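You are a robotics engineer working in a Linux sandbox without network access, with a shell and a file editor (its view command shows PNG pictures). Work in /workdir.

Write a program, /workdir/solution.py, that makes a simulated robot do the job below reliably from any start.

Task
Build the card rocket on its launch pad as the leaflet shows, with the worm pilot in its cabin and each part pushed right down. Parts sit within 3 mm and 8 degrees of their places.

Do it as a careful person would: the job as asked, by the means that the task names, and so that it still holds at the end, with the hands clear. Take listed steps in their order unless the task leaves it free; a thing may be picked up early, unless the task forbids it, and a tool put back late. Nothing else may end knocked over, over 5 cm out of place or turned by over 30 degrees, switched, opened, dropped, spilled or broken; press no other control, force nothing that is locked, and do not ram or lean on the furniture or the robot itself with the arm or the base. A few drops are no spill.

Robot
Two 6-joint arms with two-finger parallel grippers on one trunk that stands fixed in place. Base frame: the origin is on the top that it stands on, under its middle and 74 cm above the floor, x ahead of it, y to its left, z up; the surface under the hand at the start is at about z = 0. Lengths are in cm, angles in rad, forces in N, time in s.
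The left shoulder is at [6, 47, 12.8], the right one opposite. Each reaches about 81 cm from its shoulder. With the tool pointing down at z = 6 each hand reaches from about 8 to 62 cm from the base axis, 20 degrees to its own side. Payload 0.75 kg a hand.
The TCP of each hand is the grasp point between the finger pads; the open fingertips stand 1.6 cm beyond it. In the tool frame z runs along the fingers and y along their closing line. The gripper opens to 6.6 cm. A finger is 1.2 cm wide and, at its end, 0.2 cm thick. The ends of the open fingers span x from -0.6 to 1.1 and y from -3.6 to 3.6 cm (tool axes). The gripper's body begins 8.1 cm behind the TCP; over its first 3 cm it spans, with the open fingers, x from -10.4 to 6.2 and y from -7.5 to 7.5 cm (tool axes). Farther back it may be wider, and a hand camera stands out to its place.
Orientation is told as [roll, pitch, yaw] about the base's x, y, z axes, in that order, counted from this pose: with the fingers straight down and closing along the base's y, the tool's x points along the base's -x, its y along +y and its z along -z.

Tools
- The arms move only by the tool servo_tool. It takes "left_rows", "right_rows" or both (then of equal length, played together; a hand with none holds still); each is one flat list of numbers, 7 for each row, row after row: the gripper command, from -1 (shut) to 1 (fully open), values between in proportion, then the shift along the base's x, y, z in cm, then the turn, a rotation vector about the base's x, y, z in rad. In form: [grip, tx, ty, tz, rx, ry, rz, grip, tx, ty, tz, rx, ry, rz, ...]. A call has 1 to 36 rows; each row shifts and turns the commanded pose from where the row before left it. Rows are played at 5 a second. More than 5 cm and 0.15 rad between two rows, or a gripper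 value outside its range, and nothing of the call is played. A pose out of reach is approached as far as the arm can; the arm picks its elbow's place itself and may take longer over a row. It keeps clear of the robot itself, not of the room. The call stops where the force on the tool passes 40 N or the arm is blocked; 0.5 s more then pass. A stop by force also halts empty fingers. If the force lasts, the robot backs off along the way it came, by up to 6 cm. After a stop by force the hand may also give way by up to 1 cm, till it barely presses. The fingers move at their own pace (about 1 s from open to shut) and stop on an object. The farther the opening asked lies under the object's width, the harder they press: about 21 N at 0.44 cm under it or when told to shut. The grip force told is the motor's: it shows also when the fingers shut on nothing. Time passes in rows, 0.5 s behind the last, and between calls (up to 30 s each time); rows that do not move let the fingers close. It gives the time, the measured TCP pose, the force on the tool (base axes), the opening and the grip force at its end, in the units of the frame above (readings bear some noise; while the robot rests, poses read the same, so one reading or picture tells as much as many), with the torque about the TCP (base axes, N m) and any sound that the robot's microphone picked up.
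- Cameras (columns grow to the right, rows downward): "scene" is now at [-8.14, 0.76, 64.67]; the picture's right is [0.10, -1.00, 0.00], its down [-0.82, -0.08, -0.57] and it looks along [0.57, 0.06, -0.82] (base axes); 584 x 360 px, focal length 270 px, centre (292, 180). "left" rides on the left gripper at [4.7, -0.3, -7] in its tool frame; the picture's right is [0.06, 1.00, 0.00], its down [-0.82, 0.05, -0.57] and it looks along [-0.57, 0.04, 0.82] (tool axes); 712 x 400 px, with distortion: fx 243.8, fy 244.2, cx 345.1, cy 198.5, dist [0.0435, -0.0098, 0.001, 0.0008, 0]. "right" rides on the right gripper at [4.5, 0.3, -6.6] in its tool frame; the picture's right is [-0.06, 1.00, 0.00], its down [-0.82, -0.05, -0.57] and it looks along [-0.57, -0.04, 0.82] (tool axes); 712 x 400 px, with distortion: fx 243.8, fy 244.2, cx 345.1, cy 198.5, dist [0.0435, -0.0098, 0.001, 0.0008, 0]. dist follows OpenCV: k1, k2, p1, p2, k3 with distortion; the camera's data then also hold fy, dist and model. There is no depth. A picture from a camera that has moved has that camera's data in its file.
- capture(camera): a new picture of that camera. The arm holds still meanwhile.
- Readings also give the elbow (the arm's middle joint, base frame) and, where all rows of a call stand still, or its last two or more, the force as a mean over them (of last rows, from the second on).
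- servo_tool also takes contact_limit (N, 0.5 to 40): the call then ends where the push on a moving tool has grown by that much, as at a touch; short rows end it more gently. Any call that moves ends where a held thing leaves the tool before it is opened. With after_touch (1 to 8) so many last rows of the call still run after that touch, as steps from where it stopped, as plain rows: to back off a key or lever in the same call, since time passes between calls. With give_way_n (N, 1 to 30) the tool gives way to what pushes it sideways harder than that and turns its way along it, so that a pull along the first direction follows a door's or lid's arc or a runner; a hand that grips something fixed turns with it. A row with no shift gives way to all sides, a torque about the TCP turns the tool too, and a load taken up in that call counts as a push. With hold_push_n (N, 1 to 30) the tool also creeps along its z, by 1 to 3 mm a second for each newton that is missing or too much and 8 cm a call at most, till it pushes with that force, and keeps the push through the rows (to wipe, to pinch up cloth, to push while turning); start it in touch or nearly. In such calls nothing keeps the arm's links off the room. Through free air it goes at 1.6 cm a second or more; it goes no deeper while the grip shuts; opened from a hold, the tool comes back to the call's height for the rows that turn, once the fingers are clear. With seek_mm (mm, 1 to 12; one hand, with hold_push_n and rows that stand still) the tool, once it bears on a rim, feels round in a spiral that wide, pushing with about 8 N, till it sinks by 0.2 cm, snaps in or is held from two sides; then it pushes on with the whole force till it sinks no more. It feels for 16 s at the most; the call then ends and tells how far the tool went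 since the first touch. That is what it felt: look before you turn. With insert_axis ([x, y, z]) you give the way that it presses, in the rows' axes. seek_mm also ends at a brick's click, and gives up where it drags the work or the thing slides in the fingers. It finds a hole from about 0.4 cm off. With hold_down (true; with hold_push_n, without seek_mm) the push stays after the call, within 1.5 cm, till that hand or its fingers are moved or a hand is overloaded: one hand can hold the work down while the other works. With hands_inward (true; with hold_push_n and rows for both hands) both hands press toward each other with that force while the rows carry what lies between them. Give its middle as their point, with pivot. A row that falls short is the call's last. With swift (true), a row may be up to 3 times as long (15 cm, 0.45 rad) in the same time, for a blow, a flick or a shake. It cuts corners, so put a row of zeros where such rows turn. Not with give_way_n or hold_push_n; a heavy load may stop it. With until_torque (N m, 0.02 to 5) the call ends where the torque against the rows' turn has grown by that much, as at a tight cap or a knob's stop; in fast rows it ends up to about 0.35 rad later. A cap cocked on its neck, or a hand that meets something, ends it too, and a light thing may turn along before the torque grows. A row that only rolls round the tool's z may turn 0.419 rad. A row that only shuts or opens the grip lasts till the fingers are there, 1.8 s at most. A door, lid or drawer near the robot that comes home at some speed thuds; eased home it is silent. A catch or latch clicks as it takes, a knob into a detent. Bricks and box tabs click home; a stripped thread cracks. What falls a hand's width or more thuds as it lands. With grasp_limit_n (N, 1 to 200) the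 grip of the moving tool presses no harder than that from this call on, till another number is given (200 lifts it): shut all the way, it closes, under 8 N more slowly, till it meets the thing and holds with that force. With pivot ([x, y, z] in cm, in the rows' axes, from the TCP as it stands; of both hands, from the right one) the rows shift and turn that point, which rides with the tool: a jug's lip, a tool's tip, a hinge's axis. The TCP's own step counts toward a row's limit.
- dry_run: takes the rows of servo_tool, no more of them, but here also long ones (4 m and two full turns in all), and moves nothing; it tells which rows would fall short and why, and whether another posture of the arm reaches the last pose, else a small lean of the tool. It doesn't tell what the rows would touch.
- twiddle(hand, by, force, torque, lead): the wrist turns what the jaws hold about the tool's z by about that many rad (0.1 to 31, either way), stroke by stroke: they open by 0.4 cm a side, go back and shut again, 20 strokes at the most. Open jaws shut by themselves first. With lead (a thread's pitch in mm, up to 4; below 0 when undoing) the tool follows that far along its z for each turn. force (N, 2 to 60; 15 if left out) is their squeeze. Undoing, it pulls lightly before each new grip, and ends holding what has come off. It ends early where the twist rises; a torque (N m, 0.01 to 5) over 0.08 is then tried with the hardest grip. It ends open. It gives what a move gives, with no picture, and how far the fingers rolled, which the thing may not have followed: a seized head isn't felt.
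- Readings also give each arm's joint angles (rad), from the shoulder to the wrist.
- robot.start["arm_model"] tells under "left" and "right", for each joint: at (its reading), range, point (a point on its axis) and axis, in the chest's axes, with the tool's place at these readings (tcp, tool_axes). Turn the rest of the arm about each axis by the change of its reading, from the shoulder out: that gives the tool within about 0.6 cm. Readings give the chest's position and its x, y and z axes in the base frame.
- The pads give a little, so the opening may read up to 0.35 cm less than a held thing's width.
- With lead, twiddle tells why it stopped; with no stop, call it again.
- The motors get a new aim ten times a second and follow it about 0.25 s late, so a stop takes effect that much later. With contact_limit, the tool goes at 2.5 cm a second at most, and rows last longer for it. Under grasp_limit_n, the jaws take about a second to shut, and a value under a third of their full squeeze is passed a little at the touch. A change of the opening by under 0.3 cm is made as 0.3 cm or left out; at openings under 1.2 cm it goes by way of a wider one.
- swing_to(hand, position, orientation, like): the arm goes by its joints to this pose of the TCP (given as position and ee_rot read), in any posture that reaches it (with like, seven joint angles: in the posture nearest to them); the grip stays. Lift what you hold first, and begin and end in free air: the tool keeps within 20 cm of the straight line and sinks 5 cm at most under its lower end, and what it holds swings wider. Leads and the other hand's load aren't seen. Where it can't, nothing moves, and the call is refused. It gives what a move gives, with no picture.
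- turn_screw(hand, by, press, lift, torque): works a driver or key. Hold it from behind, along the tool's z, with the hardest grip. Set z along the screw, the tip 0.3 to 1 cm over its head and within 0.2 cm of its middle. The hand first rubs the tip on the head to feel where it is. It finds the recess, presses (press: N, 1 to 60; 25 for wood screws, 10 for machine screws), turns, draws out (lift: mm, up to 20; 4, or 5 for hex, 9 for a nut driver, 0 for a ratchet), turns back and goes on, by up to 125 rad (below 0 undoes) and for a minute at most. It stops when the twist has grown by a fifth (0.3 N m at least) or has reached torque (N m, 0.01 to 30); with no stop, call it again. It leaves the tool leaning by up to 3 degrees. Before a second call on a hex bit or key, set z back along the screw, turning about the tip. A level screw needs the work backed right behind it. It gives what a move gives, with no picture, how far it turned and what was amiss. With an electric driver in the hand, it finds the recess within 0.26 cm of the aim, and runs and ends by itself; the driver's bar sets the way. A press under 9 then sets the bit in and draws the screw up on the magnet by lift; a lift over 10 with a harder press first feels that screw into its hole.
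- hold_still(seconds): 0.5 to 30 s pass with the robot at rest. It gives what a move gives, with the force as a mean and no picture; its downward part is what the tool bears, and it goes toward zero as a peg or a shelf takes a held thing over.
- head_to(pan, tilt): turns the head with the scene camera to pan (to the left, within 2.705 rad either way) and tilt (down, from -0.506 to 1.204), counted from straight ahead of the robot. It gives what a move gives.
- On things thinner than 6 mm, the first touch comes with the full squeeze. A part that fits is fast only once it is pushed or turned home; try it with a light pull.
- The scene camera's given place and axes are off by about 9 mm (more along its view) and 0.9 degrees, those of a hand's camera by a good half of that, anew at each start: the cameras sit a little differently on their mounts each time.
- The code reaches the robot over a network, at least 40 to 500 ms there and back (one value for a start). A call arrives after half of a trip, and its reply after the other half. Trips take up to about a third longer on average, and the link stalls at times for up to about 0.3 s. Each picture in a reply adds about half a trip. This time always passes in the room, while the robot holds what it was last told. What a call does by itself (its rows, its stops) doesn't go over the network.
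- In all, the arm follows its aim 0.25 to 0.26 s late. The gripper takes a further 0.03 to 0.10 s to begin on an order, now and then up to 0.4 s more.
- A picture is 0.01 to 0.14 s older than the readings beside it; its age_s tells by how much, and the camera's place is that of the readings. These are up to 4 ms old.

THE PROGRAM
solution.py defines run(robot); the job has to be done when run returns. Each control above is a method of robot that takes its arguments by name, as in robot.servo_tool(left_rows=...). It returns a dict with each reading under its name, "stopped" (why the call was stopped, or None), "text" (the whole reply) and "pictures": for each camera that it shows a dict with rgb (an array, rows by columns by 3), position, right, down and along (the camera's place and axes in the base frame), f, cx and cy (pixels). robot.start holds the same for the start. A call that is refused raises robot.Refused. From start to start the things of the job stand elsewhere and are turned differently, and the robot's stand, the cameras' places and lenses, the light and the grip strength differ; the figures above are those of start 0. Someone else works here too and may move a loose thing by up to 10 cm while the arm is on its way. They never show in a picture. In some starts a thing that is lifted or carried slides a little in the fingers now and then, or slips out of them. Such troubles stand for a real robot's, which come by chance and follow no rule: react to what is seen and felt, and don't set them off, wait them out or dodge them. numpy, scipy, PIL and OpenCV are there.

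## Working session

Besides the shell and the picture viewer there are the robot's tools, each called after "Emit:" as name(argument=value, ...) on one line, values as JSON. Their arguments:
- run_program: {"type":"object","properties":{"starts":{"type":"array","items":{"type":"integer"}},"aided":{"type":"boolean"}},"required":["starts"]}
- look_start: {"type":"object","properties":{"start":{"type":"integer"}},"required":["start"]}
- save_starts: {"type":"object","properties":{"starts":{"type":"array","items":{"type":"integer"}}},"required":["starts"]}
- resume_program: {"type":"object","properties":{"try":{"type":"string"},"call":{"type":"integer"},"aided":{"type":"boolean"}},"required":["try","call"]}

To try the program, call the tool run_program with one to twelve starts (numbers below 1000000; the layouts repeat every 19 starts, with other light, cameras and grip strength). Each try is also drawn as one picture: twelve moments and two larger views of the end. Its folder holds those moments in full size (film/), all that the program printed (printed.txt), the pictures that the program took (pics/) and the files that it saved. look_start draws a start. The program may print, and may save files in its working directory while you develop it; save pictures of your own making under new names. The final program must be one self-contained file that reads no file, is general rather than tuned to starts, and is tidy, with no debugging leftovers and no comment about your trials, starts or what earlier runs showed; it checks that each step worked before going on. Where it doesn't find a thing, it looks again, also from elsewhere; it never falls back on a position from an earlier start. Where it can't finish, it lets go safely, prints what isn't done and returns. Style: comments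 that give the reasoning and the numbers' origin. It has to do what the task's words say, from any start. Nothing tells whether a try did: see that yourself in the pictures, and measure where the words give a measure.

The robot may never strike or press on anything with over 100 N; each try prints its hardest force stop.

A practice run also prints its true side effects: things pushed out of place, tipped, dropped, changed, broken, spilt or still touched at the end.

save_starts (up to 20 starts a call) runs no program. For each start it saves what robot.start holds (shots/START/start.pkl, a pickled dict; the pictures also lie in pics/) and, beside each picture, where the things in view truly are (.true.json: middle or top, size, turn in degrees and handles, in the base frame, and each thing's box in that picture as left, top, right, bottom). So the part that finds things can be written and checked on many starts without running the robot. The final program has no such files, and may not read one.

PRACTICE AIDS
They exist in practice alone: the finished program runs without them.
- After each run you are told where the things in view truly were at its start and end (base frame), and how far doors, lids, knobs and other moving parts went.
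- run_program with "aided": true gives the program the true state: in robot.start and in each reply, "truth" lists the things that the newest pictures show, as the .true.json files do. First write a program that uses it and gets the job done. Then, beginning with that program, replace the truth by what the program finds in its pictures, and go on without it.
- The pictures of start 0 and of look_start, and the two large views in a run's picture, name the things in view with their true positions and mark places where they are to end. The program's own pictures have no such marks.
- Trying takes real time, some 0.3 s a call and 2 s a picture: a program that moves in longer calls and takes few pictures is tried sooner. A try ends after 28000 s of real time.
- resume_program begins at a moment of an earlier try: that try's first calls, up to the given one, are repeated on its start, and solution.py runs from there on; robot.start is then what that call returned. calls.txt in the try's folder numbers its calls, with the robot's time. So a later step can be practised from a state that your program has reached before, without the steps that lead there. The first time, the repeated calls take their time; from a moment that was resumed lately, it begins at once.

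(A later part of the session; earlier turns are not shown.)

```bash
cd /workdir; cmp solution.py dev/old/final_060.py && echo same; wc solution.py; ls runs | tail -8
```

```text
same
 1963 12388 96691 solution.py
060_start38013
060_start38014
060_start38016
060_start38018
061_start38002
062_start38002
063_start38002
064_start38002
```

Emit:
run_program(starts=[38000,38001,38003,38005,38008,38009,38010,38015,38017,39913])

```text
start 38000: the program ran to its end; ended at 578 s after 481 calls; force stops 0; side effects: none; picture: runs/065_start38000/film.png
truly, at the start (base frame, cm): launch pad middle [33.6, -0.2, 2.4], turned -89.0 degrees; fin card middle [20.0, 7.6, 3.6], turned -89.0 degrees; fin card middle [20.3, -8.4, 3.6], turned -89.0 degrees; slit tube middle [28.9, 25.3, 4.0], turned 72.0 degrees; cabin deck middle [43.2, -14.8, 2.7], turned -12.0 degrees; worm pilot middle [23.5, -16.3, 3.4], turned -116.0 degrees; cabin tube middle [37.4, 16.4, 4.1], turned 19.0 degrees; nose cone middle [32.4, -21.4, 4.2], turned -157.0 degrees; rocket project board middle [41.1, -0.1, 1.2], turned -89.0 degrees; rocket leaflet middle [57.0, 0.2, 14.2], turned -89.0 degrees
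truly, at the end (base frame, cm): launch pad middle [33.7, -0.2, 2.4], turned -89.0 degrees; fin card middle [33.7, -0.2, 5.4], turned -89.0 degrees; fin card middle [33.7, -0.2, 5.4], turned -179.0 degrees; slit tube middle [33.7, -0.2, 8.4], turned 91.0 degrees; cabin deck middle [33.7, -0.2, 12.3], turned 18.0 degrees; worm pilot middle [33.8, -0.2, 15.5], turned -88.0 degrees; cabin tube middle [33.7, -0.2, 16.2], turned 1.0 degrees; nose cone middle [33.8, -0.2, 21.5], turned -128.0 degrees; blue tape gun middle [31.3, 67.7, 2.9], turned 5.0 degrees; rocket project board middle [41.1, -0.1, 1.2], turned -89.0 degrees
The rocket is built.

start 38001: the program ran to its end; ended at 554 s after 445 calls; force stops 0; side effects: none; picture: runs/065_start38001/film.png
truly, at the start (base frame, cm): launch pad middle [31.9, -4.8, 2.4], turned 143.0 degrees; fin card middle [15.9, 0.9, 3.6], turned -80.0 degrees; fin card middle [18.7, -14.9, 3.6], turned -80.0 degrees; slit tube middle [22.5, 15.1, 4.5], turned 71.0 degrees; cabin deck middle [41.9, -19.4, 2.7], turned -80.0 degrees; worm pilot middle [24.8, -25.0, 3.4], turned 7.0 degrees; cabin tube middle [32.0, 16.7, 4.1], turned 160.0 degrees; nose cone middle [15.7, -23.0, 4.2], turned -3.0 degrees; rocket leaflet middle [53.6, -0.5, 14.2], turned -80.0 degrees; rocket project board middle [38.0, -3.3, 1.2], turned -80.0 degrees
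truly, at the end (base frame, cm): launch pad middle [31.8, -4.8, 2.4], turned 142.0 degrees; fin card middle [31.9, -4.9, 5.4], turned -38.0 degrees; fin card middle [31.8, -4.9, 5.4], turned -128.0 degrees; slit tube middle [31.9, -4.9, 8.4], turned 52.0 degrees; cabin deck middle [31.8, -4.9, 12.3], turned -68.0 degrees; worm pilot middle [31.9, -4.9, 15.5], turned 141.0 degrees; cabin tube middle [31.8, -4.9, 16.2], turned 142.0 degrees; nose cone middle [31.8, -4.9, 21.5], turned -20.0 degrees; blue tape gun middle [26.4, 62.7, 2.9], turned 5.0 degrees; rocket project board middle [38.0, -3.3, 1.2], turned -80.0 degrees; rocket leaflet middle [53.6, -0.5, 14.2], turned -80.0 degrees
The rocket is built.

start 38003: the program ran to its end; ended at 648 s after 448 calls; force stops 0; side effects: none; picture: runs/065_start38003/film.png
truly, at the start (base frame, cm): launch pad middle [29.8, -9.0, 2.4], turned -93.0 degrees; fin card middle [16.7, -0.4, 3.6], turned -93.0 degrees; fin card middle [16.0, -16.4, 3.6], turned -93.0 degrees; slit tube middle [33.9, 20.6, 2.4], turned 176.0 degrees; cabin deck middle [32.8, -29.5, 2.7], turned -179.0 degrees; worm pilot middle [18.9, -28.2, 3.4], turned -41.0 degrees; cabin tube middle [34.9, 5.9, 4.1], turned -115.0 degrees; nose cone middle [25.4, -31.3, 4.2], turned 33.0 degrees; rocket project board middle [37.3, -9.3, 1.2], turned -93.0 degrees; rocket leaflet middle [53.2, -10.1, 14.2], turned -93.0 degrees
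truly, at the end (base frame, cm): launch pad middle [29.8, -9.0, 2.4], turned -93.0 degrees; fin card middle [29.8, -9.0, 5.4], turned -93.0 degrees; fin card middle [29.8, -9.0, 5.4], turned 177.0 degrees; slit tube middle [29.8, -9.0, 8.4], turned -2.0 degrees; cabin deck middle [29.8, -9.0, 12.3], turned -150.0 degrees; worm pilot middle [29.8, -9.0, 15.5], turned -93.0 degrees; cabin tube middle [29.8, -9.0, 16.2], turned -91.0 degrees; nose cone middle [29.8, -9.1, 21.5], turned 64.0 degrees; rocket project board middle [37.3, -9.3, 1.2], turned -93.0 degrees; rocket leaflet middle [53.2, -10.1, 14.2], turned -93.0 degrees; blue tape gun middle [26.4, 62.7, 2.9], turned 5.0 degrees
The rocket is built.

start 38005: the program ran to its end; ended at 635 s after 457 calls; force stops 0; side effects: none; picture: runs/065_start38005/film.png
truly, at the start (base frame, cm): launch pad middle [37.5, -2.3, 2.4], turned 160.0 degrees; fin card middle [24.2, 9.4, 3.6], turned -96.0 degrees; fin card middle [22.6, -6.5, 3.6], turned -96.0 degrees; slit tube middle [46.0, 21.9, 4.5], turned 55.0 degrees; cabin deck middle [21.5, -17.3, 2.7], turned -79.0 degrees; worm pilot middle [32.6, -16.5, 3.4], turned -76.0 degrees; cabin tube middle [24.5, 21.4, 4.1], turned -114.0 degrees; nose cone middle [42.3, -20.7, 4.2], turned 144.0 degrees; rocket project board middle [44.3, -0.6, 1.2], turned -96.0 degrees; rocket leaflet middle [60.1, -2.1, 14.2], turned -96.0 degrees
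truly, at the end (base frame, cm): launch pad middle [37.5, -2.3, 2.4], turned 160.0 degrees; fin card middle [37.5, -2.4, 5.4], turned -20.0 degrees; fin card middle [37.5, -2.4, 5.4], turned -110.0 degrees; slit tube middle [37.5, -2.4, 8.4], turned 70.0 degrees; cabin deck middle [37.5, -2.5, 12.3], turned -63.0 degrees; worm pilot middle [37.5, -2.5, 15.5], turned 160.0 degrees; cabin tube middle [37.5, -2.5, 16.2], turned -110.0 degrees; nose cone middle [37.5, -2.6, 21.5], turned 159.0 degrees; blue tape gun middle [31.3, 67.7, 2.9], turned 5.0 degrees; rocket project board middle [44.3, -0.6, 1.2], turned -96.0 degrees
Setback: the cabin deck is no longer where it was.
The rocket is built.

start 38008: the program ran to its end; ended at 909 s after 557 calls; force stops 0; side effects: none; picture: runs/065_start38008/film.png
truly, at the start (base frame, cm): launch pad middle [26.0, -1.2, 2.4], turned -92.0 degrees; fin card middle [12.8, 7.3, 3.6], turned -92.0 degrees; fin card middle [12.3, -8.7, 3.6], turned -92.0 degrees; slit tube middle [31.8, 13.6, 4.5], turned 74.0 degrees; cabin deck middle [34.0, -19.8, 2.7], turned 102.0 degrees; worm pilot middle [16.7, -26.4, 1.1], turned -11.0 degrees; cabin tube middle [26.5, 24.0, 3.7], turned 51.0 degrees; nose cone middle [17.2, -16.6, 4.2], turned -153.0 degrees; rocket leaflet middle [49.4, -2.0, 14.2], turned -92.0 degrees; rocket project board middle [33.5, -1.4, 1.2], turned -92.0 degrees
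truly, at the end (base frame, cm): launch pad middle [26.1, -1.3, 2.4], turned -92.0 degrees; fin card middle [26.1, -1.3, 5.4], turned -92.0 degrees; fin card middle [26.1, -1.3, 5.4], turned 178.0 degrees; slit tube middle [26.1, -1.3, 8.4], turned 88.0 degrees; cabin deck middle [26.1, -1.4, 12.3], turned 132.0 degrees; worm pilot middle [26.1, -1.4, 15.5], turned -93.0 degrees; cabin tube middle [26.1, -1.4, 16.2], turned -2.0 degrees; nose cone middle [26.1, -1.4, 21.5], turned 176.0 degrees; rocket project board middle [33.5, -1.4, 1.2], turned -92.0 degrees; rocket leaflet middle [49.4, -2.0, 14.2], turned -92.0 degrees; blue tape gun middle [21.4, 67.7, 2.9], turned 5.0 degrees
The rocket is built.

start 38009: the program ran to its end; ended at 937 s after 527 calls; force stops 0; side effects: none; picture: runs/065_start38009/film.png
truly, at the start (base frame, cm): launch pad middle [31.9, -7.8, 2.4], turned -95.0 degrees; fin card middle [19.1, 1.3, 3.6], turned -95.0 degrees; fin card middle [17.8, -14.7, 3.6], turned -95.0 degrees; slit tube middle [26.7, 12.8, 4.5], turned 53.0 degrees; cabin deck middle [16.6, -26.6, 2.7], turned -114.0 degrees; worm pilot middle [25.2, -32.9, 1.1], turned 175.0 degrees; cabin tube middle [37.5, 12.3, 4.1], turned 5.0 degrees; nose cone middle [34.7, -24.6, 4.2], turned 0.0 degrees; blue tape gun middle [26.4, 62.7, 2.9], turned 5.0 degrees; rocket project board middle [39.4, -8.4, 1.2], turned -95.0 degrees; rocket leaflet middle [55.2, -9.6, 14.2], turned -95.0 degrees; brown carton right top flap middle [33.0, 83.5, 0.5], turned to -0.0 degrees (shut 90.0, open 0.0)
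truly, at the end (base frame, cm): launch pad middle [31.9, -7.8, 2.4], turned -95.0 degrees; fin card middle [32.0, -7.8, 5.4], turned -95.0 degrees; fin card middle [32.0, -7.8, 5.4], turned 175.0 degrees; slit tube middle [32.0, -7.8, 8.4], turned 85.0 degrees; cabin deck middle [32.0, -7.8, 12.3], turned -173.0 degrees; worm pilot middle [32.1, -7.8, 15.5], turned -93.0 degrees; cabin tube middle [32.0, -7.8, 16.2], turned -5.0 degrees; nose cone middle [32.0, -7.8, 21.5], turned 30.0 degrees; rocket project board middle [39.4, -8.4, 1.2], turned -95.0 degrees; blue tape gun middle [26.4, 62.7, 2.9], turned 5.0 degrees; rocket leaflet middle [55.2, -9.6, 14.2], turned -95.0 degrees
truly, parts that move: brown carton right top flap turns from 90 (shut) to 0 (open) degrees: -0 at the start, -0 to -0 on the way, -0 at the end
The rocket is built.

start 38010: the program ran to its end; ended at 726 s after 472 calls; force stops 0; side effects: none; picture: runs/065_start38010/film.png
truly, at the start (base frame, cm): launch pad middle [28.7, -2.5, 2.4], turned -90.0 degrees; fin card middle [15.2, 5.5, 3.6], turned -90.0 degrees; fin card middle [15.2, -10.5, 3.6], turned -90.0 degrees; slit tube middle [27.9, 18.5, 4.5], turned 114.0 degrees; cabin deck middle [37.3, -21.9, 2.7], turned 165.0 degrees; worm pilot middle [19.6, -26.7, 2.5], turned 102.0 degrees; cabin tube middle [19.4, 16.7, 4.1], turned -58.0 degrees; nose cone middle [2.7, -16.5, 2.0], turned 72.0 degrees; rocket project board middle [36.2, -2.5, 1.2], turned -90.0 degrees; rocket leaflet middle [52.1, -2.5, 14.2], turned -90.0 degrees
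truly, at the end (base frame, cm): launch pad middle [28.8, -2.5, 2.4], turned -90.0 degrees; fin card middle [28.8, -2.4, 5.4], turned -90.0 degrees; fin card middle [28.8, -2.4, 5.4], turned 180.0 degrees; slit tube middle [28.8, -2.4, 8.4], turned 90.0 degrees; cabin deck middle [28.8, -2.5, 12.3], turned -164.0 degrees; worm pilot middle [28.8, -2.5, 15.5], turned -91.0 degrees; cabin tube middle [28.8, -2.5, 16.2], turned -91.0 degrees; nose cone middle [28.9, -2.5, 21.5], turned 2.0 degrees; rocket project board middle [36.2, -2.5, 1.2], turned -90.0 degrees; rocket leaflet middle [52.1, -2.5, 14.2], turned -90.0 degrees; blue tape gun middle [21.4, 67.7, 2.9], turned 5.0 degrees
The rocket is built.

start 38015: the program ran to its end; ended at 610 s after 485 calls; force stops 0; side effects: none; picture: runs/065_start38015/film.png
truly, at the start (base frame, cm): launch pad middle [33.0, -8.6, 2.4], turned -93.0 degrees; fin card middle [19.9, 0.0, 3.6], turned -93.0 degrees; fin card middle [19.2, -16.0, 3.6], turned -93.0 degrees; slit tube middle [19.0, 18.5, 3.6], turned -49.0 degrees; cabin deck middle [13.8, -20.2, 2.7], turned -165.0 degrees; worm pilot middle [29.3, -29.1, 3.4], turned -116.0 degrees; cabin tube middle [40.8, 19.8, 3.2], turned 136.0 degrees; nose cone middle [21.3, -30.4, 4.2], turned 74.0 degrees; rocket project board middle [40.5, -9.0, 1.2], turned -93.0 degrees; rocket leaflet middle [56.3, -9.7, 14.2], turned -93.0 degrees
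truly, at the end (base frame, cm): launch pad middle [33.0, -8.6, 2.4], turned -93.0 degrees; fin card middle [33.0, -8.6, 5.4], turned -93.0 degrees; fin card middle [33.0, -8.6, 5.4], turned 177.0 degrees; slit tube middle [33.0, -8.6, 8.4], turned -93.0 degrees; cabin deck middle [33.1, -8.6, 12.3], turned -136.0 degrees; worm pilot middle [33.1, -8.7, 15.5], turned -92.0 degrees; cabin tube middle [33.1, -8.6, 16.2], turned 86.0 degrees; nose cone middle [33.1, -8.7, 21.5], turned 75.0 degrees; rocket project board middle [40.5, -9.0, 1.2], turned -93.0 degrees; blue tape gun middle [26.3, 62.7, 2.9], turned 5.0 degrees; rocket leaflet middle [56.3, -9.7, 14.2], turned -93.0 degrees
The rocket is built.

start 38017: the program ran to its end; ended at 640 s after 453 calls; force stops 0; side effects: none; picture: runs/065_start38017/film.png
truly, at the start (base frame, cm): launch pad middle [34.9, 3.4, 2.4], turned 117.0 degrees; fin card middle [20.5, 9.0, 3.6], turned -92.0 degrees; fin card middle [19.9, -7.0, 3.6], turned -92.0 degrees; slit tube middle [32.3, 26.2, 4.0], turned -55.0 degrees; cabin deck middle [18.9, -19.1, 2.7], turned 128.0 degrees; worm pilot middle [30.8, -13.1, 3.4], turned 159.0 degrees; cabin tube middle [40.5, 18.8, 4.1], turned 29.0 degrees; nose cone middle [28.3, -24.3, 3.7], turned -84.0 degrees; rocket project board middle [41.2, 0.3, 1.2], turned -92.0 degrees; rocket leaflet middle [57.1, -0.3, 14.2], turned -92.0 degrees
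truly, at the end (base frame, cm): launch pad middle [34.9, 3.4, 2.4], turned 117.0 degrees; fin card middle [35.0, 3.4, 5.4], turned -63.0 degrees; fin card middle [35.0, 3.4, 5.4], turned -153.0 degrees; slit tube middle [35.0, 3.4, 8.4], turned 27.0 degrees; cabin deck middle [35.0, 3.4, 12.3], turned 126.0 degrees; worm pilot middle [34.9, 3.4, 15.5], turned 117.0 degrees; cabin tube middle [35.0, 3.4, 16.2], turned 26.0 degrees; nose cone middle [34.9, 3.4, 21.5], turned 33.0 degrees; blue tape gun middle [26.4, 67.7, 2.9], turned 5.0 degrees; rocket project board middle [41.2, 0.3, 1.2], turned -92.0 degrees
The rocket is built.

start 39913: the program ran to its end; ended at 676 s after 510 calls; force stops 0; side effects: none; picture: runs/065_start39913/film.png
truly, at the start (base frame, cm): launch pad middle [31.0, -7.3, 2.4], turned -93.0 degrees; fin card middle [17.9, 1.4, 3.6], turned -93.0 degrees; fin card middle [17.1, -14.6, 3.6], turned -93.0 degrees; slit tube middle [22.5, 12.2, 4.5], turned 99.0 degrees; cabin deck middle [39.6, -26.3, 2.7], turned -3.0 degrees; worm pilot middle [25.3, -32.6, 1.1], turned 164.0 degrees; cabin tube middle [39.3, 17.7, 3.6], turned -18.0 degrees; nose cone middle [29.6, -24.2, 4.2], turned -93.0 degrees; rocket project board middle [38.5, -7.7, 1.2], turned -93.0 degrees; rocket leaflet middle [54.3, -8.5, 14.2], turned -93.0 degrees
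truly, at the end (base frame, cm): launch pad middle [31.0, -7.2, 2.4], turned -94.0 degrees; fin card middle [31.0, -7.2, 5.4], turned -94.0 degrees; fin card middle [31.0, -7.2, 5.4], turned 176.0 degrees; slit tube middle [31.0, -7.2, 8.4], turned 86.0 degrees; cabin deck middle [31.0, -7.2, 12.3], turned 27.0 degrees; worm pilot middle [31.0, -7.2, 15.5], turned -94.0 degrees; cabin tube middle [31.0, -7.2, 16.2], turned -94.0 degrees; nose cone middle [30.9, -7.3, 21.5], turned -95.0 degrees; rocket project board middle [38.5, -7.7, 1.2], turned -93.0 degrees; blue tape gun middle [26.3, 62.7, 2.9], turned 5.0 degrees; rocket leaflet middle [54.3, -8.5, 14.2], turned -93.0 degrees
The rocket is built.
```

```bash
cd /workdir; cmp solution.py dev/old/final_060.py && echo same
for d in runs/065_*; do echo "== $d"; cat $d/printed.txt; done; ls runs/065_start38005 runs/065_start38005/film
```

```text
same
== runs/065_start38000
The rocket is built.
== runs/065_start38001
The rocket is built.
== runs/065_start38003
The rocket is built.
== runs/065_start38005
Setback: the cabin deck is no longer where it was.
The rocket is built.
== runs/065_start38008
The rocket is built.
== runs/065_start38009
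The rocket is built.
== runs/065_start38010
The rocket is built.
== runs/065_start38015
The rocket is built.
== runs/065_start38017
The rocket is built.
== runs/065_start39913
The rocket is built.
runs/065_start38005:
calls.txt
film
film.png
pics
printed.txt
solution.py

runs/065_start38005/film:
00_0s.png
01_34s.png
02_69s.png
03_103s.png
04_141s.png
05_199s.png
06_266s.png
07_336s.png
08_442s.png
09_505s.png
10_562s.png
11_635s.png
```

View /workdir/runs/065_start38005/film.png

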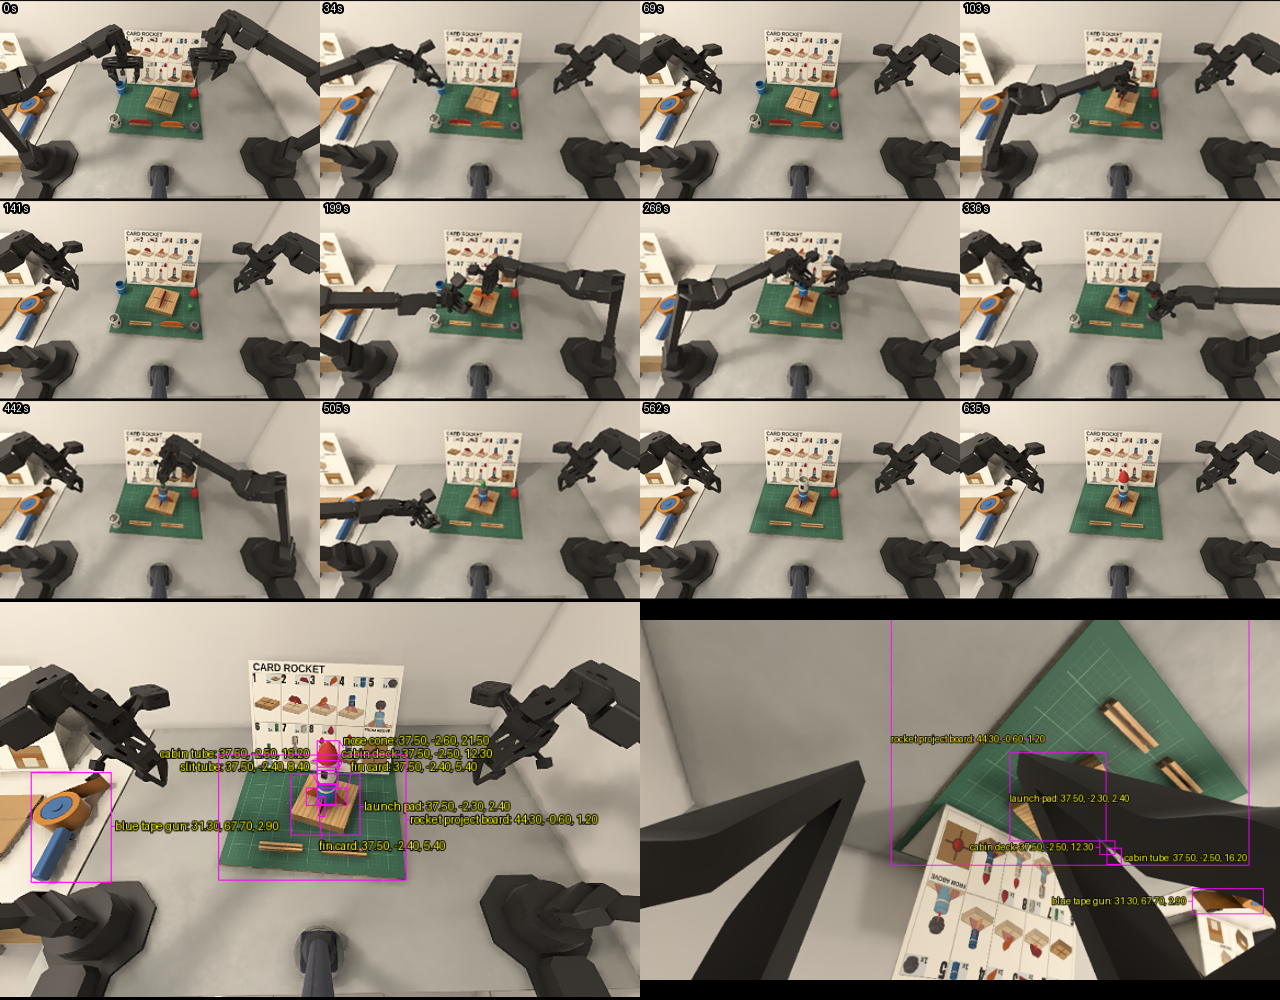

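```bash
cd /workdir; wc -l dev/p*_*.py; cat dev/p9_job.py
```

```text
  118 dev/p1_geo.py
  106 dev/p2_shape.py
  176 dev/p3_parts.py
  256 dev/p4_view.py
  327 dev/p5_arm.py
  151 dev/p6_room.py
  373 dev/p7_see.py
  141 dev/p8_plan.py
  335 dev/p9_job.py
 1983 total
# ---------------------------------------------------------------- building

LIGHT_GRIP = 10         # holds every round part, and does not squash the card tubes
FIRM_GRIP = 200         # for the cards: held by their faces they take no harm, but swing easily


class Builder(Planner):
    """Takes each part, brings it over the rocket and pushes it home."""

    @staticmethod
    def feel_load(arm):
        if arm.opening < 0.1:           # a card reads 0.2
            part, arm.load = arm.load[0], None
            part.pose = None
            raise Trouble(f"the {part.name} has slipped out of the fingers")

    @staticmethod
    def slid(held):
        """Where a load may be: as it was, or slid or swung between the fingers."""
        return [turned(shifted(held, along * Z), pitch * Y, PINCH)
                for along, pitch in [(0, 0), (0.6, 0), (0, 0.25), (0, -0.25), (-0.6, 0)]]

    def check_load(self, arm):
        """See how a part sits in the fingers."""
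        self.feel_load(arm)
        part, held = arm.load
        if not part.round:
            return                      # its own camera sees a card edge on
        view, tries = arm.look(), []
        for T in self.slid(held):
            body = Body(part.shape, view.tool @ T, loose(0.3, 0.12, yaw=0.1 * part.marked))
            fit = Fit([view], [body], reaches=(12, 8, 5, 3, 2, 2))
            tries.append((fit.found(body), inverse(view.tool) @ fit.pose(body)))
            if tries[-1][0] > 0.7:
                break
        share, now = max(tries, key=first)
        LOG('in hand', part.name, share, apply(now, part.pinch * Z) - apply(held, part.pinch * Z), gap(held, now)[3:], arm.opening)
        if share > 0.4:
            arm.load = part, now

    def pick(self, arm, part, grasp):
        part.tried.append((arm, part.pose @ grasp))
        self.park(self.other(arm))
        arm.set_opening(opening_for(part))
        joints = arm.posture(part.pose @ grasp)
        self.go(arm, arm.posture(part.pose @ grasp @ pose(at=-BACK_OFF * Z), joints))
        # A last look, in this arm's own reckoning: the part may have been moved meanwhile.
        view = arm.look()
        for earlier in part.views:
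            earlier.spread = AGREEMENT
        body = Body(part.shape, part.pose,
                    loose(0.3, 0.05, yaw=0.1 * (part.marked or not part.round)))
        fit = Fit([view] + part.views, [body], self.bodies([part]), spacing=2.0)
        LOG('hover', fit.found(body, view), gap(part.pose, fit.pose(body)))
        if fit.found(body, view) < 0.4:
            raise Trouble(f"the {part.name} is no longer where it was")
        part.pose, part.views = fit.pose(body), []
        if part.rack is None:
            part.rack = part.pose
        take = part.pose @ grasp
        arm.move(take @ pose(at=-2 * Z), 0.7, wary=True)
        arm.settle(take, 0.08)
        arm.set_opening(0, grasp_limit_n=LIGHT_GRIP if part.round else FIRM_GRIP)
        LOG('took', arm.miss(take, PINCH), arm.opening)
        if not max(part.width - 0.6, 0.1) < arm.opening < part.width + 0.4:
            arm.set_opening(opening_for(part))
            raise Trouble(f"the fingers did not get the {part.name}")
        # The fingers centre what they shut on, and turn a card square to them.
        held = inverse(arm.tool) @ part.pose
        held = turned(held, gap(held, inverse(grasp))[3:] * [1, 0, not part.round], PINCH)
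        arm.load, arm.attempts = (part, shifted(held, -apply(held, part.pinch * Z)[1] * Y)), 0
        arm.move(shifted(arm.tool, self.rise(part, part.pose) * Z), 0.6)
        self.check_load(arm)

    @staticmethod
    def let_go(arm):
        part, held = arm.load
        part.pose, arm.load = arm.tool @ held, None
        arm.set_opening(opening_for(part))
        arm.move(arm.tool @ pose(at=-BACK_OFF * Z), 1.0)

    def set_aside(self, part):
        """Put a part down on the table so that it can be taken anew."""
        plan = self.detour(part)
        if not plan:
            raise Trouble(f"the {part.name} cannot be turned the right way")
        _, arm, grasp, place = plan
        LOG('aside', part.name, arm.side, plan[0], 'put', (place @ grasp)[:3, 2], (place @ grasp)[:3, 0], 'at', place[:3, 3], place[:3, 2])
        if not arm.load:
            self.pick(arm, part, grasp)
        self.park(self.other(arm))
        self.go(arm, arm.posture(shifted(place, 3 * Z) @ grasp))
        self.check_load(arm)
        goal = place @ inverse(arm.load[1])
        arm.settle(shifted(goal, (0.6 if part.round else 1.5) * Z), 0.1)   # the racks are 1.1 deep
        arm.push_down(goal, PINCH, 0.3)
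        self.let_go(arm)

    def bring(self, arm, put):
        """Carry the load over the rocket, with the other hand's camera watching from the side."""
        part, watcher = arm.load[0], self.other(arm)
        seat = self.pad.pose @ part.seat
        joint = apply(seat, (min(part.touch, 3) + 1) * Z)
        self.park(watcher)
        self.go(arm, arm.posture(shifted(put, self.rise(part, seat) * Z)))
        self.check_load(arm)
        watcher.set_opening(FULL_OPENING)
        # It looks along the closing line, which is across the carrying hand's own line of sight.
        if not self.aim(watcher, joint, 18, watcher.azimuth(joint), 0.85,
                        more=arm.solids(arm.posture(put, arm.joints)), facing=put[:3, 1]):
            raise Trouble(f"the {watcher.side} camera cannot get a view of the rocket")

    def pair_of_views(self, arm):
        own, side = arm.look(), self.other(arm).look()
        side.spread = AGREEMENT
        return own, side

    def measure(self, arm, views, part, guesses):
        """Fit the rocket, and a part near one of some poses, in both hands' pictures.

        Returns the part's pose, and that of its seat with the least turn, as this arm reckons.
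        """
        hiding = [Body(FITTINGS, self.board), Body(HAND, views[0].tool)]
        hiding += [Body(*finger) for finger in arm.fingers(views[0].tool)]
        pad = Body(self.pad.plain, self.pad.pose, loose(0.3, 0.005, yaw=0.02))
        rocket = [pad] + [Body(built.shape, built.pose, carrier=pad) for built in self.built]
        top, tries = rocket[-1], []
        if self.built:
            top.spread = loose(0.06, 0.005)
        for T in guesses:
            body = Body(part.shape, T, loose(0.3, 0.08, yaw=0.08 * bool(part.period)),
                        carrier=None if arm.load else pad)
            # A card can swing in its own plane, but the fingers or the slot keep it in that plane.
            if not part.round:
                body.spread[[1, 3, 5]] = (0.3, 0.015, 0.015) if arm.load else (0.01, 0.003, 0.003)
            fit = Fit(views, rocket + [body], hiding, reaches=(10, 6, 4, 2, 2))
            tries.append((fit.found(body), fit, body))
            LOG('measure', *['%.2f/%d' % (fit.found(b, v), len(fit.hits(b, v))) for b in (pad, top, body) for v in views], 'pad', gap(self.pad.pose, fit.pose(pad)), 'part', gap(T, fit.pose(body)), 'side', gap(views[1].pose, fit.pose(views[1]))[:3])
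            if min(fit.found(body, view) for view in views) > 0.7:
                break
        share, fit, body = max(tries, key=first)
        DEBUG(fit)
        if max(fit.found(pad), fit.found(top)) < 0.5:
            raise Trouble("the rocket is no longer where it was")
        # Of the pilot's 300 points of outline, the cabin's windows show too few to go by.
        shown = len(fit.hits(top)) > (200 if part.paint == WHITE else 60)
        if arm.load and shown and fit.found(top) < 0.25:
            raise Trouble(f"the {self.built.pop().name} has come off the rocket")
        if share < 0.4:
            raise Trouble(f"the {part.name} cannot be made out over the rocket")
        seat = fit.pose(pad) @ part.seat
        if self.built and self.built[-1].round:
            seat[:2, 3] = apply(fit.pose(top), self.built[-1].middle)[:2]
        self.move_pad(fit.pose(pad))
        return fit.pose(body), part.nearest(seat, fit.pose(body))

    def take_aim(self, arm):
        """The tool's pose that puts its load in its seat, from a look at both."""
        self.feel_load(arm)
        part, held = arm.load
        views = self.pair_of_views(arm)
        guesses = [views[0].tool @ T for T in self.slid(held)]
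        guesses += [shifted(guesses[0], rise * Z) for rise in (0.7, 1.4)]   # if it has caught
        now, seat = self.measure(arm, views, part, guesses)
        arm.load = part, inverse(views[0].tool) @ now
        LOG('slide', part.name, apply(arm.load[1], part.pinch * Z) - apply(held, part.pinch * Z), gap(held, arm.load[1])[3:])
        return seat @ inverse(arm.load[1])

    def insert(self, arm, put):
        """Line the load up over the rocket and push it home; if it catches, lift and aim anew."""
        part = arm.load[0]
        arm.attempts += 1
        self.bring(arm, put)
        x, y, _ = (self.pad.pose @ part.seat)[:3, :3].T
        # A card catches at the slot's ends; the slit tube unless it is square to the cards.
        wiggle, firm, tries = (0.25 * x, 0.25 * y, 0.04 * (part.paint == BLUE)), 3, 1
        if not part.round:
            wiggle, tries = (0.45 * x, 0, 0), 3
        elif part.paint == WHITE:       # the cabin grips the deck: a wiggle would shake the pilot
            wiggle, firm, tries = None, 5, 3
        catch, pushes, pushed = part.touch, 0, False
        for looks in range(14):
            goal = self.take_aim(arm)
            foot = arm.load[1][:3, 3]
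            miss, askew = arm.miss(goal, foot), length(gap(arm.tool, goal)[3:])
            LOG('off', miss, gap(arm.tool, goal)[3:])
            height = -miss[2]
            if pushed:
                # What is past the lead-in but still high after these tries is let go and pressed.
                entered = height < min(part.touch - 0.5, 0.6) and pushes >= tries
                if askew < 0.08 and (height < 0.2 or entered):
                    return self.let_go(arm)
                # A lift would shake the pilot too, so the cabin is first set straight where it is.
                pushed = part.paint == WHITE and height < part.touch and pushes < tries
                if not pushed:
                    keep = not part.round and askew < 0.08      # a card stays in the other's notch
                    catch = min(height + 0.6, part.touch) if keep else part.touch
                    arm.move(shifted(arm.tool, (catch + 1.1 - height) * Z), 0.6)
                    continue
                arm.move(shifted(goal, height * Z), 0.6)
            # The lead-ins are 2 mm wide; steering takes out what is left of that.
            elif height > catch + 1.4 or length(miss[:2]) > 0.15 or askew > 0.025 + 0.004 * looks:
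                arm.settle(shifted(goal, (catch + 0.8) * Z), 0.06, foot)
                continue
            # The orange card only passes the red one at first; they lock at 2.4.
            arm.push_down(goal, foot, min(part.touch - 0.3, 2.1), wiggle, firm)
            pushes, pushed = pushes + 1, True
        raise Trouble(f"the {part.name} does not go in")

    def misfit(self, arm, part):
        """How a part that was let go is off its place: its middle's shift, its tilt and turn."""
        home = part.nearest(self.pad.pose @ part.seat, part.pose)
        guesses = [home, part.pose] + [shifted(home, share * part.touch * Z) for share in (0.5, 1)]
        part.pose, seat = self.measure(arm, self.pair_of_views(arm), part, guesses)
        off = inverse(seat) @ part.pose
        spun = heading(off[:, 0])
        LOG('placed', part.name, apply(off, part.middle) - part.middle, math.degrees(tilt_of(off)), math.degrees(spun), TRUE(self, part))
        return apply(off, part.middle) - part.middle, tilt_of(off), abs(spun)

    def press(self, arm, part, height, firm):
        """Press a round part down by a height, with the fingertips parted to centre on its top."""
        top, room = apply(part.pose, 2 * part.half[2] * Z), self.room_for(arm)
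        poses = [tool_pose([0, 0, 0], yaw, lean) for yaw in np.arange(24) * math.pi / 12
                 for lean in np.arange(-2, 7) * 0.1]
        poses = [shifted(T, top - apply(T, PINCH)) for T in poses]
        for T in sorted(poses, key=lambda T: effort(arm, T) + 0.1 * length(gap(T, arm.tool)[3:])):
            joints = arm.posture(T @ pose(at=-4 * Z))
            if joints is not None and arm.posture(T, joints) is not None and room(joints) > 1.5:
                break
        else:
            raise Trouble(f"no room to press the {part.name} down")
        arm.set_opening(min(1.25 * part.half[0], 3.0))
        self.go(arm, joints)
        arm.settle(shifted(T, 0.8 * Z), 0.1)
        # They bear 1 cm inside a tube, and 1.7 cm below the cone's tip. Much farther on they
        # would be sliding off the cone, and tipping the rocket.
        depth = 2.1 + height
        arm.push_down(shifted(T, -depth * Z), PINCH, depth - 0.5, firm=firm)
        # Left as they are, they would be wedged there and take the part along. The slack is
        # taken up first, or the hand would sink as they move, and wedge them again.
        arm.move(shifted(arm.tool, 0.1 * Z))
        arm.set_opening(2.0 if part.hollow else FULL_OPENING)
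        arm.move(shifted(T, Z), 0.6)
        arm.move(T @ pose(at=-3 * Z))
        arm.set_opening(FULL_OPENING)

    def seat(self, arm, part):
        """See that a part is right down and square; press it if it is not."""
        shift, tilt, spun = self.misfit(arm, part)
        for firm in (5, 8):
            # A tilt in a part that bears others moves the cone by up to 3 mm for each degree.
            down = shift[2] < 0.1 and (tilt < 0.018 or part.paint in (GREEN, RED))
            entered = shift[2] < part.touch - 0.3 and tilt < 0.1 and spun < 0.1
            if part.round and entered and not down:
                self.press(arm, part, shift[2], firm)
                shift, tilt, spun = self.misfit(arm, part)
        # 3 mm and 8 degrees are allowed; the rest is for the error of measuring.
        if length(shift) > 0.26 or tilt > 0.08 or spun > 0.1:
            raise Trouble(f"the {part.name} does not sit right")
        part.pose = part.nearest(self.pad.pose @ part.seat, part.pose)
        self.built.append(part)

    def advance(self):
        """Put the next part on the rocket, or at least get it into a pose from which that works."""
        part = self.parts[len(self.built)]
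        for arm in self.arms:
            if arm.load and (arm.load[0] is not part or arm.attempts > 1):
                self.set_aside(arm.load[0])
        self.update(self.look_round())
        if not self.holder(part):
            self.locate(part)
        plan = self.plan(part, self.seats(part))
        if not plan:
            return self.set_aside(part)
        _, arm, grasp, place = plan
        LOG('plan', part.name, arm.side, plan[0], 'put', (place @ grasp)[:3, 2], (place @ grasp)[:3, 0], 'at', place[:3, 3])
        if not arm.load:
            self.pick(arm, part, grasp)
        self.insert(arm, place @ grasp)
        self.seat(arm, part)

    def withdraw(self, arm):
        """After trouble, get clear: with a load straight up, without one back along the fingers."""
        arm.play([arm.joints + arm.lag] * 3)
        if arm.load:
            self.attempt(self.feel_load, arm)
        room = self.room_for(arm)
        for _ in range(5):
            goal = shifted(arm.tool, 2 * (Z if arm.load else -arm.tool[:3, 2]))
            joints, now = arm.solve(goal, arm.joints), room(arm.joints)
            free = now > 1.5 and arm.force[2] < 6       # it may bear on something unseen
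            if free or joints is None or room(joints) < now - 0.2:
                return
            arm.move(goal, 0.7)

    def attempt(self, step, *args):
        try:
            step(*args)
        except (Trouble, self.robot.Refused) as trouble:
            print(f"Setback: {trouble}.")
            LOG('TROUBLE', trouble)
            return False
        return True

    def get_clear(self):
        for arm in self.arms:
            self.attempt(self.withdraw, arm)

    def build(self):
        for arm in self.arms:
            self.attempt(arm.bend_elbow)
        for pan in (0.3, -0.3, 0.0):
            if self.attempt(self.prepare):
                break
            self.get_clear()
            self.robot.head_to(pan=pan, tilt=0.95)
        else:
            return
        best, rounds = 0, 0
        while len(self.built) < len(self.parts) and rounds < 8:
            if not self.attempt(self.advance):
                self.get_clear()
            best, rounds = (len(self.built), 0) if len(self.built) > best else (best, rounds + 1)

    def finish(self):
        """Put down whatever is still held, take the hands away and tell what is left."""
        for arm in self.arms * 3:
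            if arm.load and not self.attempt(self.set_aside, arm.load[0]):
                self.get_clear()
        for arm in self.arms:
            self.attempt(self.park, arm)
        missing = [part.name for part in self.parts[len(self.built):]]
        print(f"Not in place: {', '.join(missing)}." if missing else "The rocket is built.")
```

```bash
cd /workdir; tail -75 runs/065_start38005/calls.txt | cut -c1-220; ls runs/065_start38005/pics | tail -30; cat dev/mk.sh; cat dev/e7.py
```

```text
383 537.6 s servo_tool
384 538.6 s servo_tool
385 539.5 s servo_tool
386 540.5 s servo_tool
387 541.5 s servo_tool
388 542.9 s servo_tool
389 543.9 s servo_tool
390 544.8 s servo_tool
391 545.7 s servo_tool
392 547.2 s servo_tool
393 548.1 s servo_tool
394 548.3 s capture
395 548.7 s capture
396 551.1 s servo_tool
397 553.3 s servo_tool
398 553.5 s capture
399 553.9 s capture
400 558.0 s servo_tool
401 561.4 s servo_tool
402 561.6 s capture
403 563.1 s servo_tool
404 566.3 s servo_tool
405 566.5 s capture
406 570.8 s servo_tool
407 571.0 s capture
408 572.8 s servo_tool
409 574.5 s servo_tool
410 574.8 s capture
411 576.0 s servo_tool
412 576.9 s servo_tool
413 577.9 s servo_tool
414 578.8 s servo_tool
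415 579.7 s servo_tool
416 580.7 s servo_tool
417 581.7 s servo_tool
418 582.7 s servo_tool
419 583.6 s servo_tool
420 584.7 s servo_tool
421 585.6 s servo_tool
422 586.6 s servo_tool
423 587.5 s servo_tool
424 590.1 s servo_tool
425 591.9 s servo_tool
426 592.1 s capture
427 597.1 s servo_tool
428 597.4 s capture
429 598.9 s servo_tool
430 601.7 s servo_tool
431 602.0 s capture
432 602.3 s capture
433 604.1 s servo_tool
434 605.1 s servo_tool
435 606.0 s servo_tool
436 607.0 s servo_tool
437 607.9 s servo_tool
438 608.8 s servo_tool
439 609.8 s servo_tool
440 610.0 s capture
441 610.4 s capture
442 615.5 s servo_tool
443 616.4 s servo_tool
444 617.3 s servo_tool
445 618.3 s servo_tool
446 619.3 s servo_tool
447 620.2 s servo_tool
448 621.1 s servo_tool
449 622.1 s servo_tool
450 622.3 s capture
451 622.7 s capture
452 625.0 s servo_tool
453 627.2 s servo_tool
454 627.5 s capture
455 627.8 s capture
456 631.3 s servo_tool
457 634.9 s servo_tool
442_right.json
442_right.png
446_scene.json
446_scene.png
449_right.json
449_right.png
451_right.json
451_right.png
454_right.json
454_right.png
471_right.json
471_right.png
473_right.json
473_right.png
476_right.json
476_right.png
477_left.json
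477_left.png
485_right.json
485_right.png
486_left.json
486_left.png
495_right.json
495_right.png
496_left.json
496_left.png
500_right.json
500_right.png
501_left.json
501_left.png
#!/bin/bash
# mk.sh experiment.py : pieces + recorder + experiment -> solution.py
cd /workdir/dev; cat p[0-9]_*.py rec.py "$@" > ../solution.py; python3 -c "import ast;ast.parse(open('../solution.py').read())"
def TRUE(S,part):
    T={}
    for n,kw,r in S.robot.log[-8:]:
        if r.get('truth'): T=r['truth']
    pad=[t for t in T if t['name']=='launch pad']; ts=[t for t in T if t['name'] in part.name]
    if not pad or not ts: return None
    return [((np.array(t['centre'])-pad[0]['centre']-part.seat[:3,3]-part.middle+[0,0,1.5]).round(2).tolist(),t['yaw']-pad[0]['yaw'],t['tilt']) for t in ts]
def run(robot):
    robot=Rec(robot)
    try:
        S=Builder(robot); S.build(); S.finish(); LOG('BUILT',len(S.built))
    except Exception:
        import traceback; LOG(traceback.format_exc())
    finally: robot.save()
def _tinit(self,*a):
    import traceback
    Exception.__init__(self,*a); LOG('  raised in',' > '.join(f.name for f in traceback.extract_stack()[-6:-1]))
Trouble.__init__=_tinit
```

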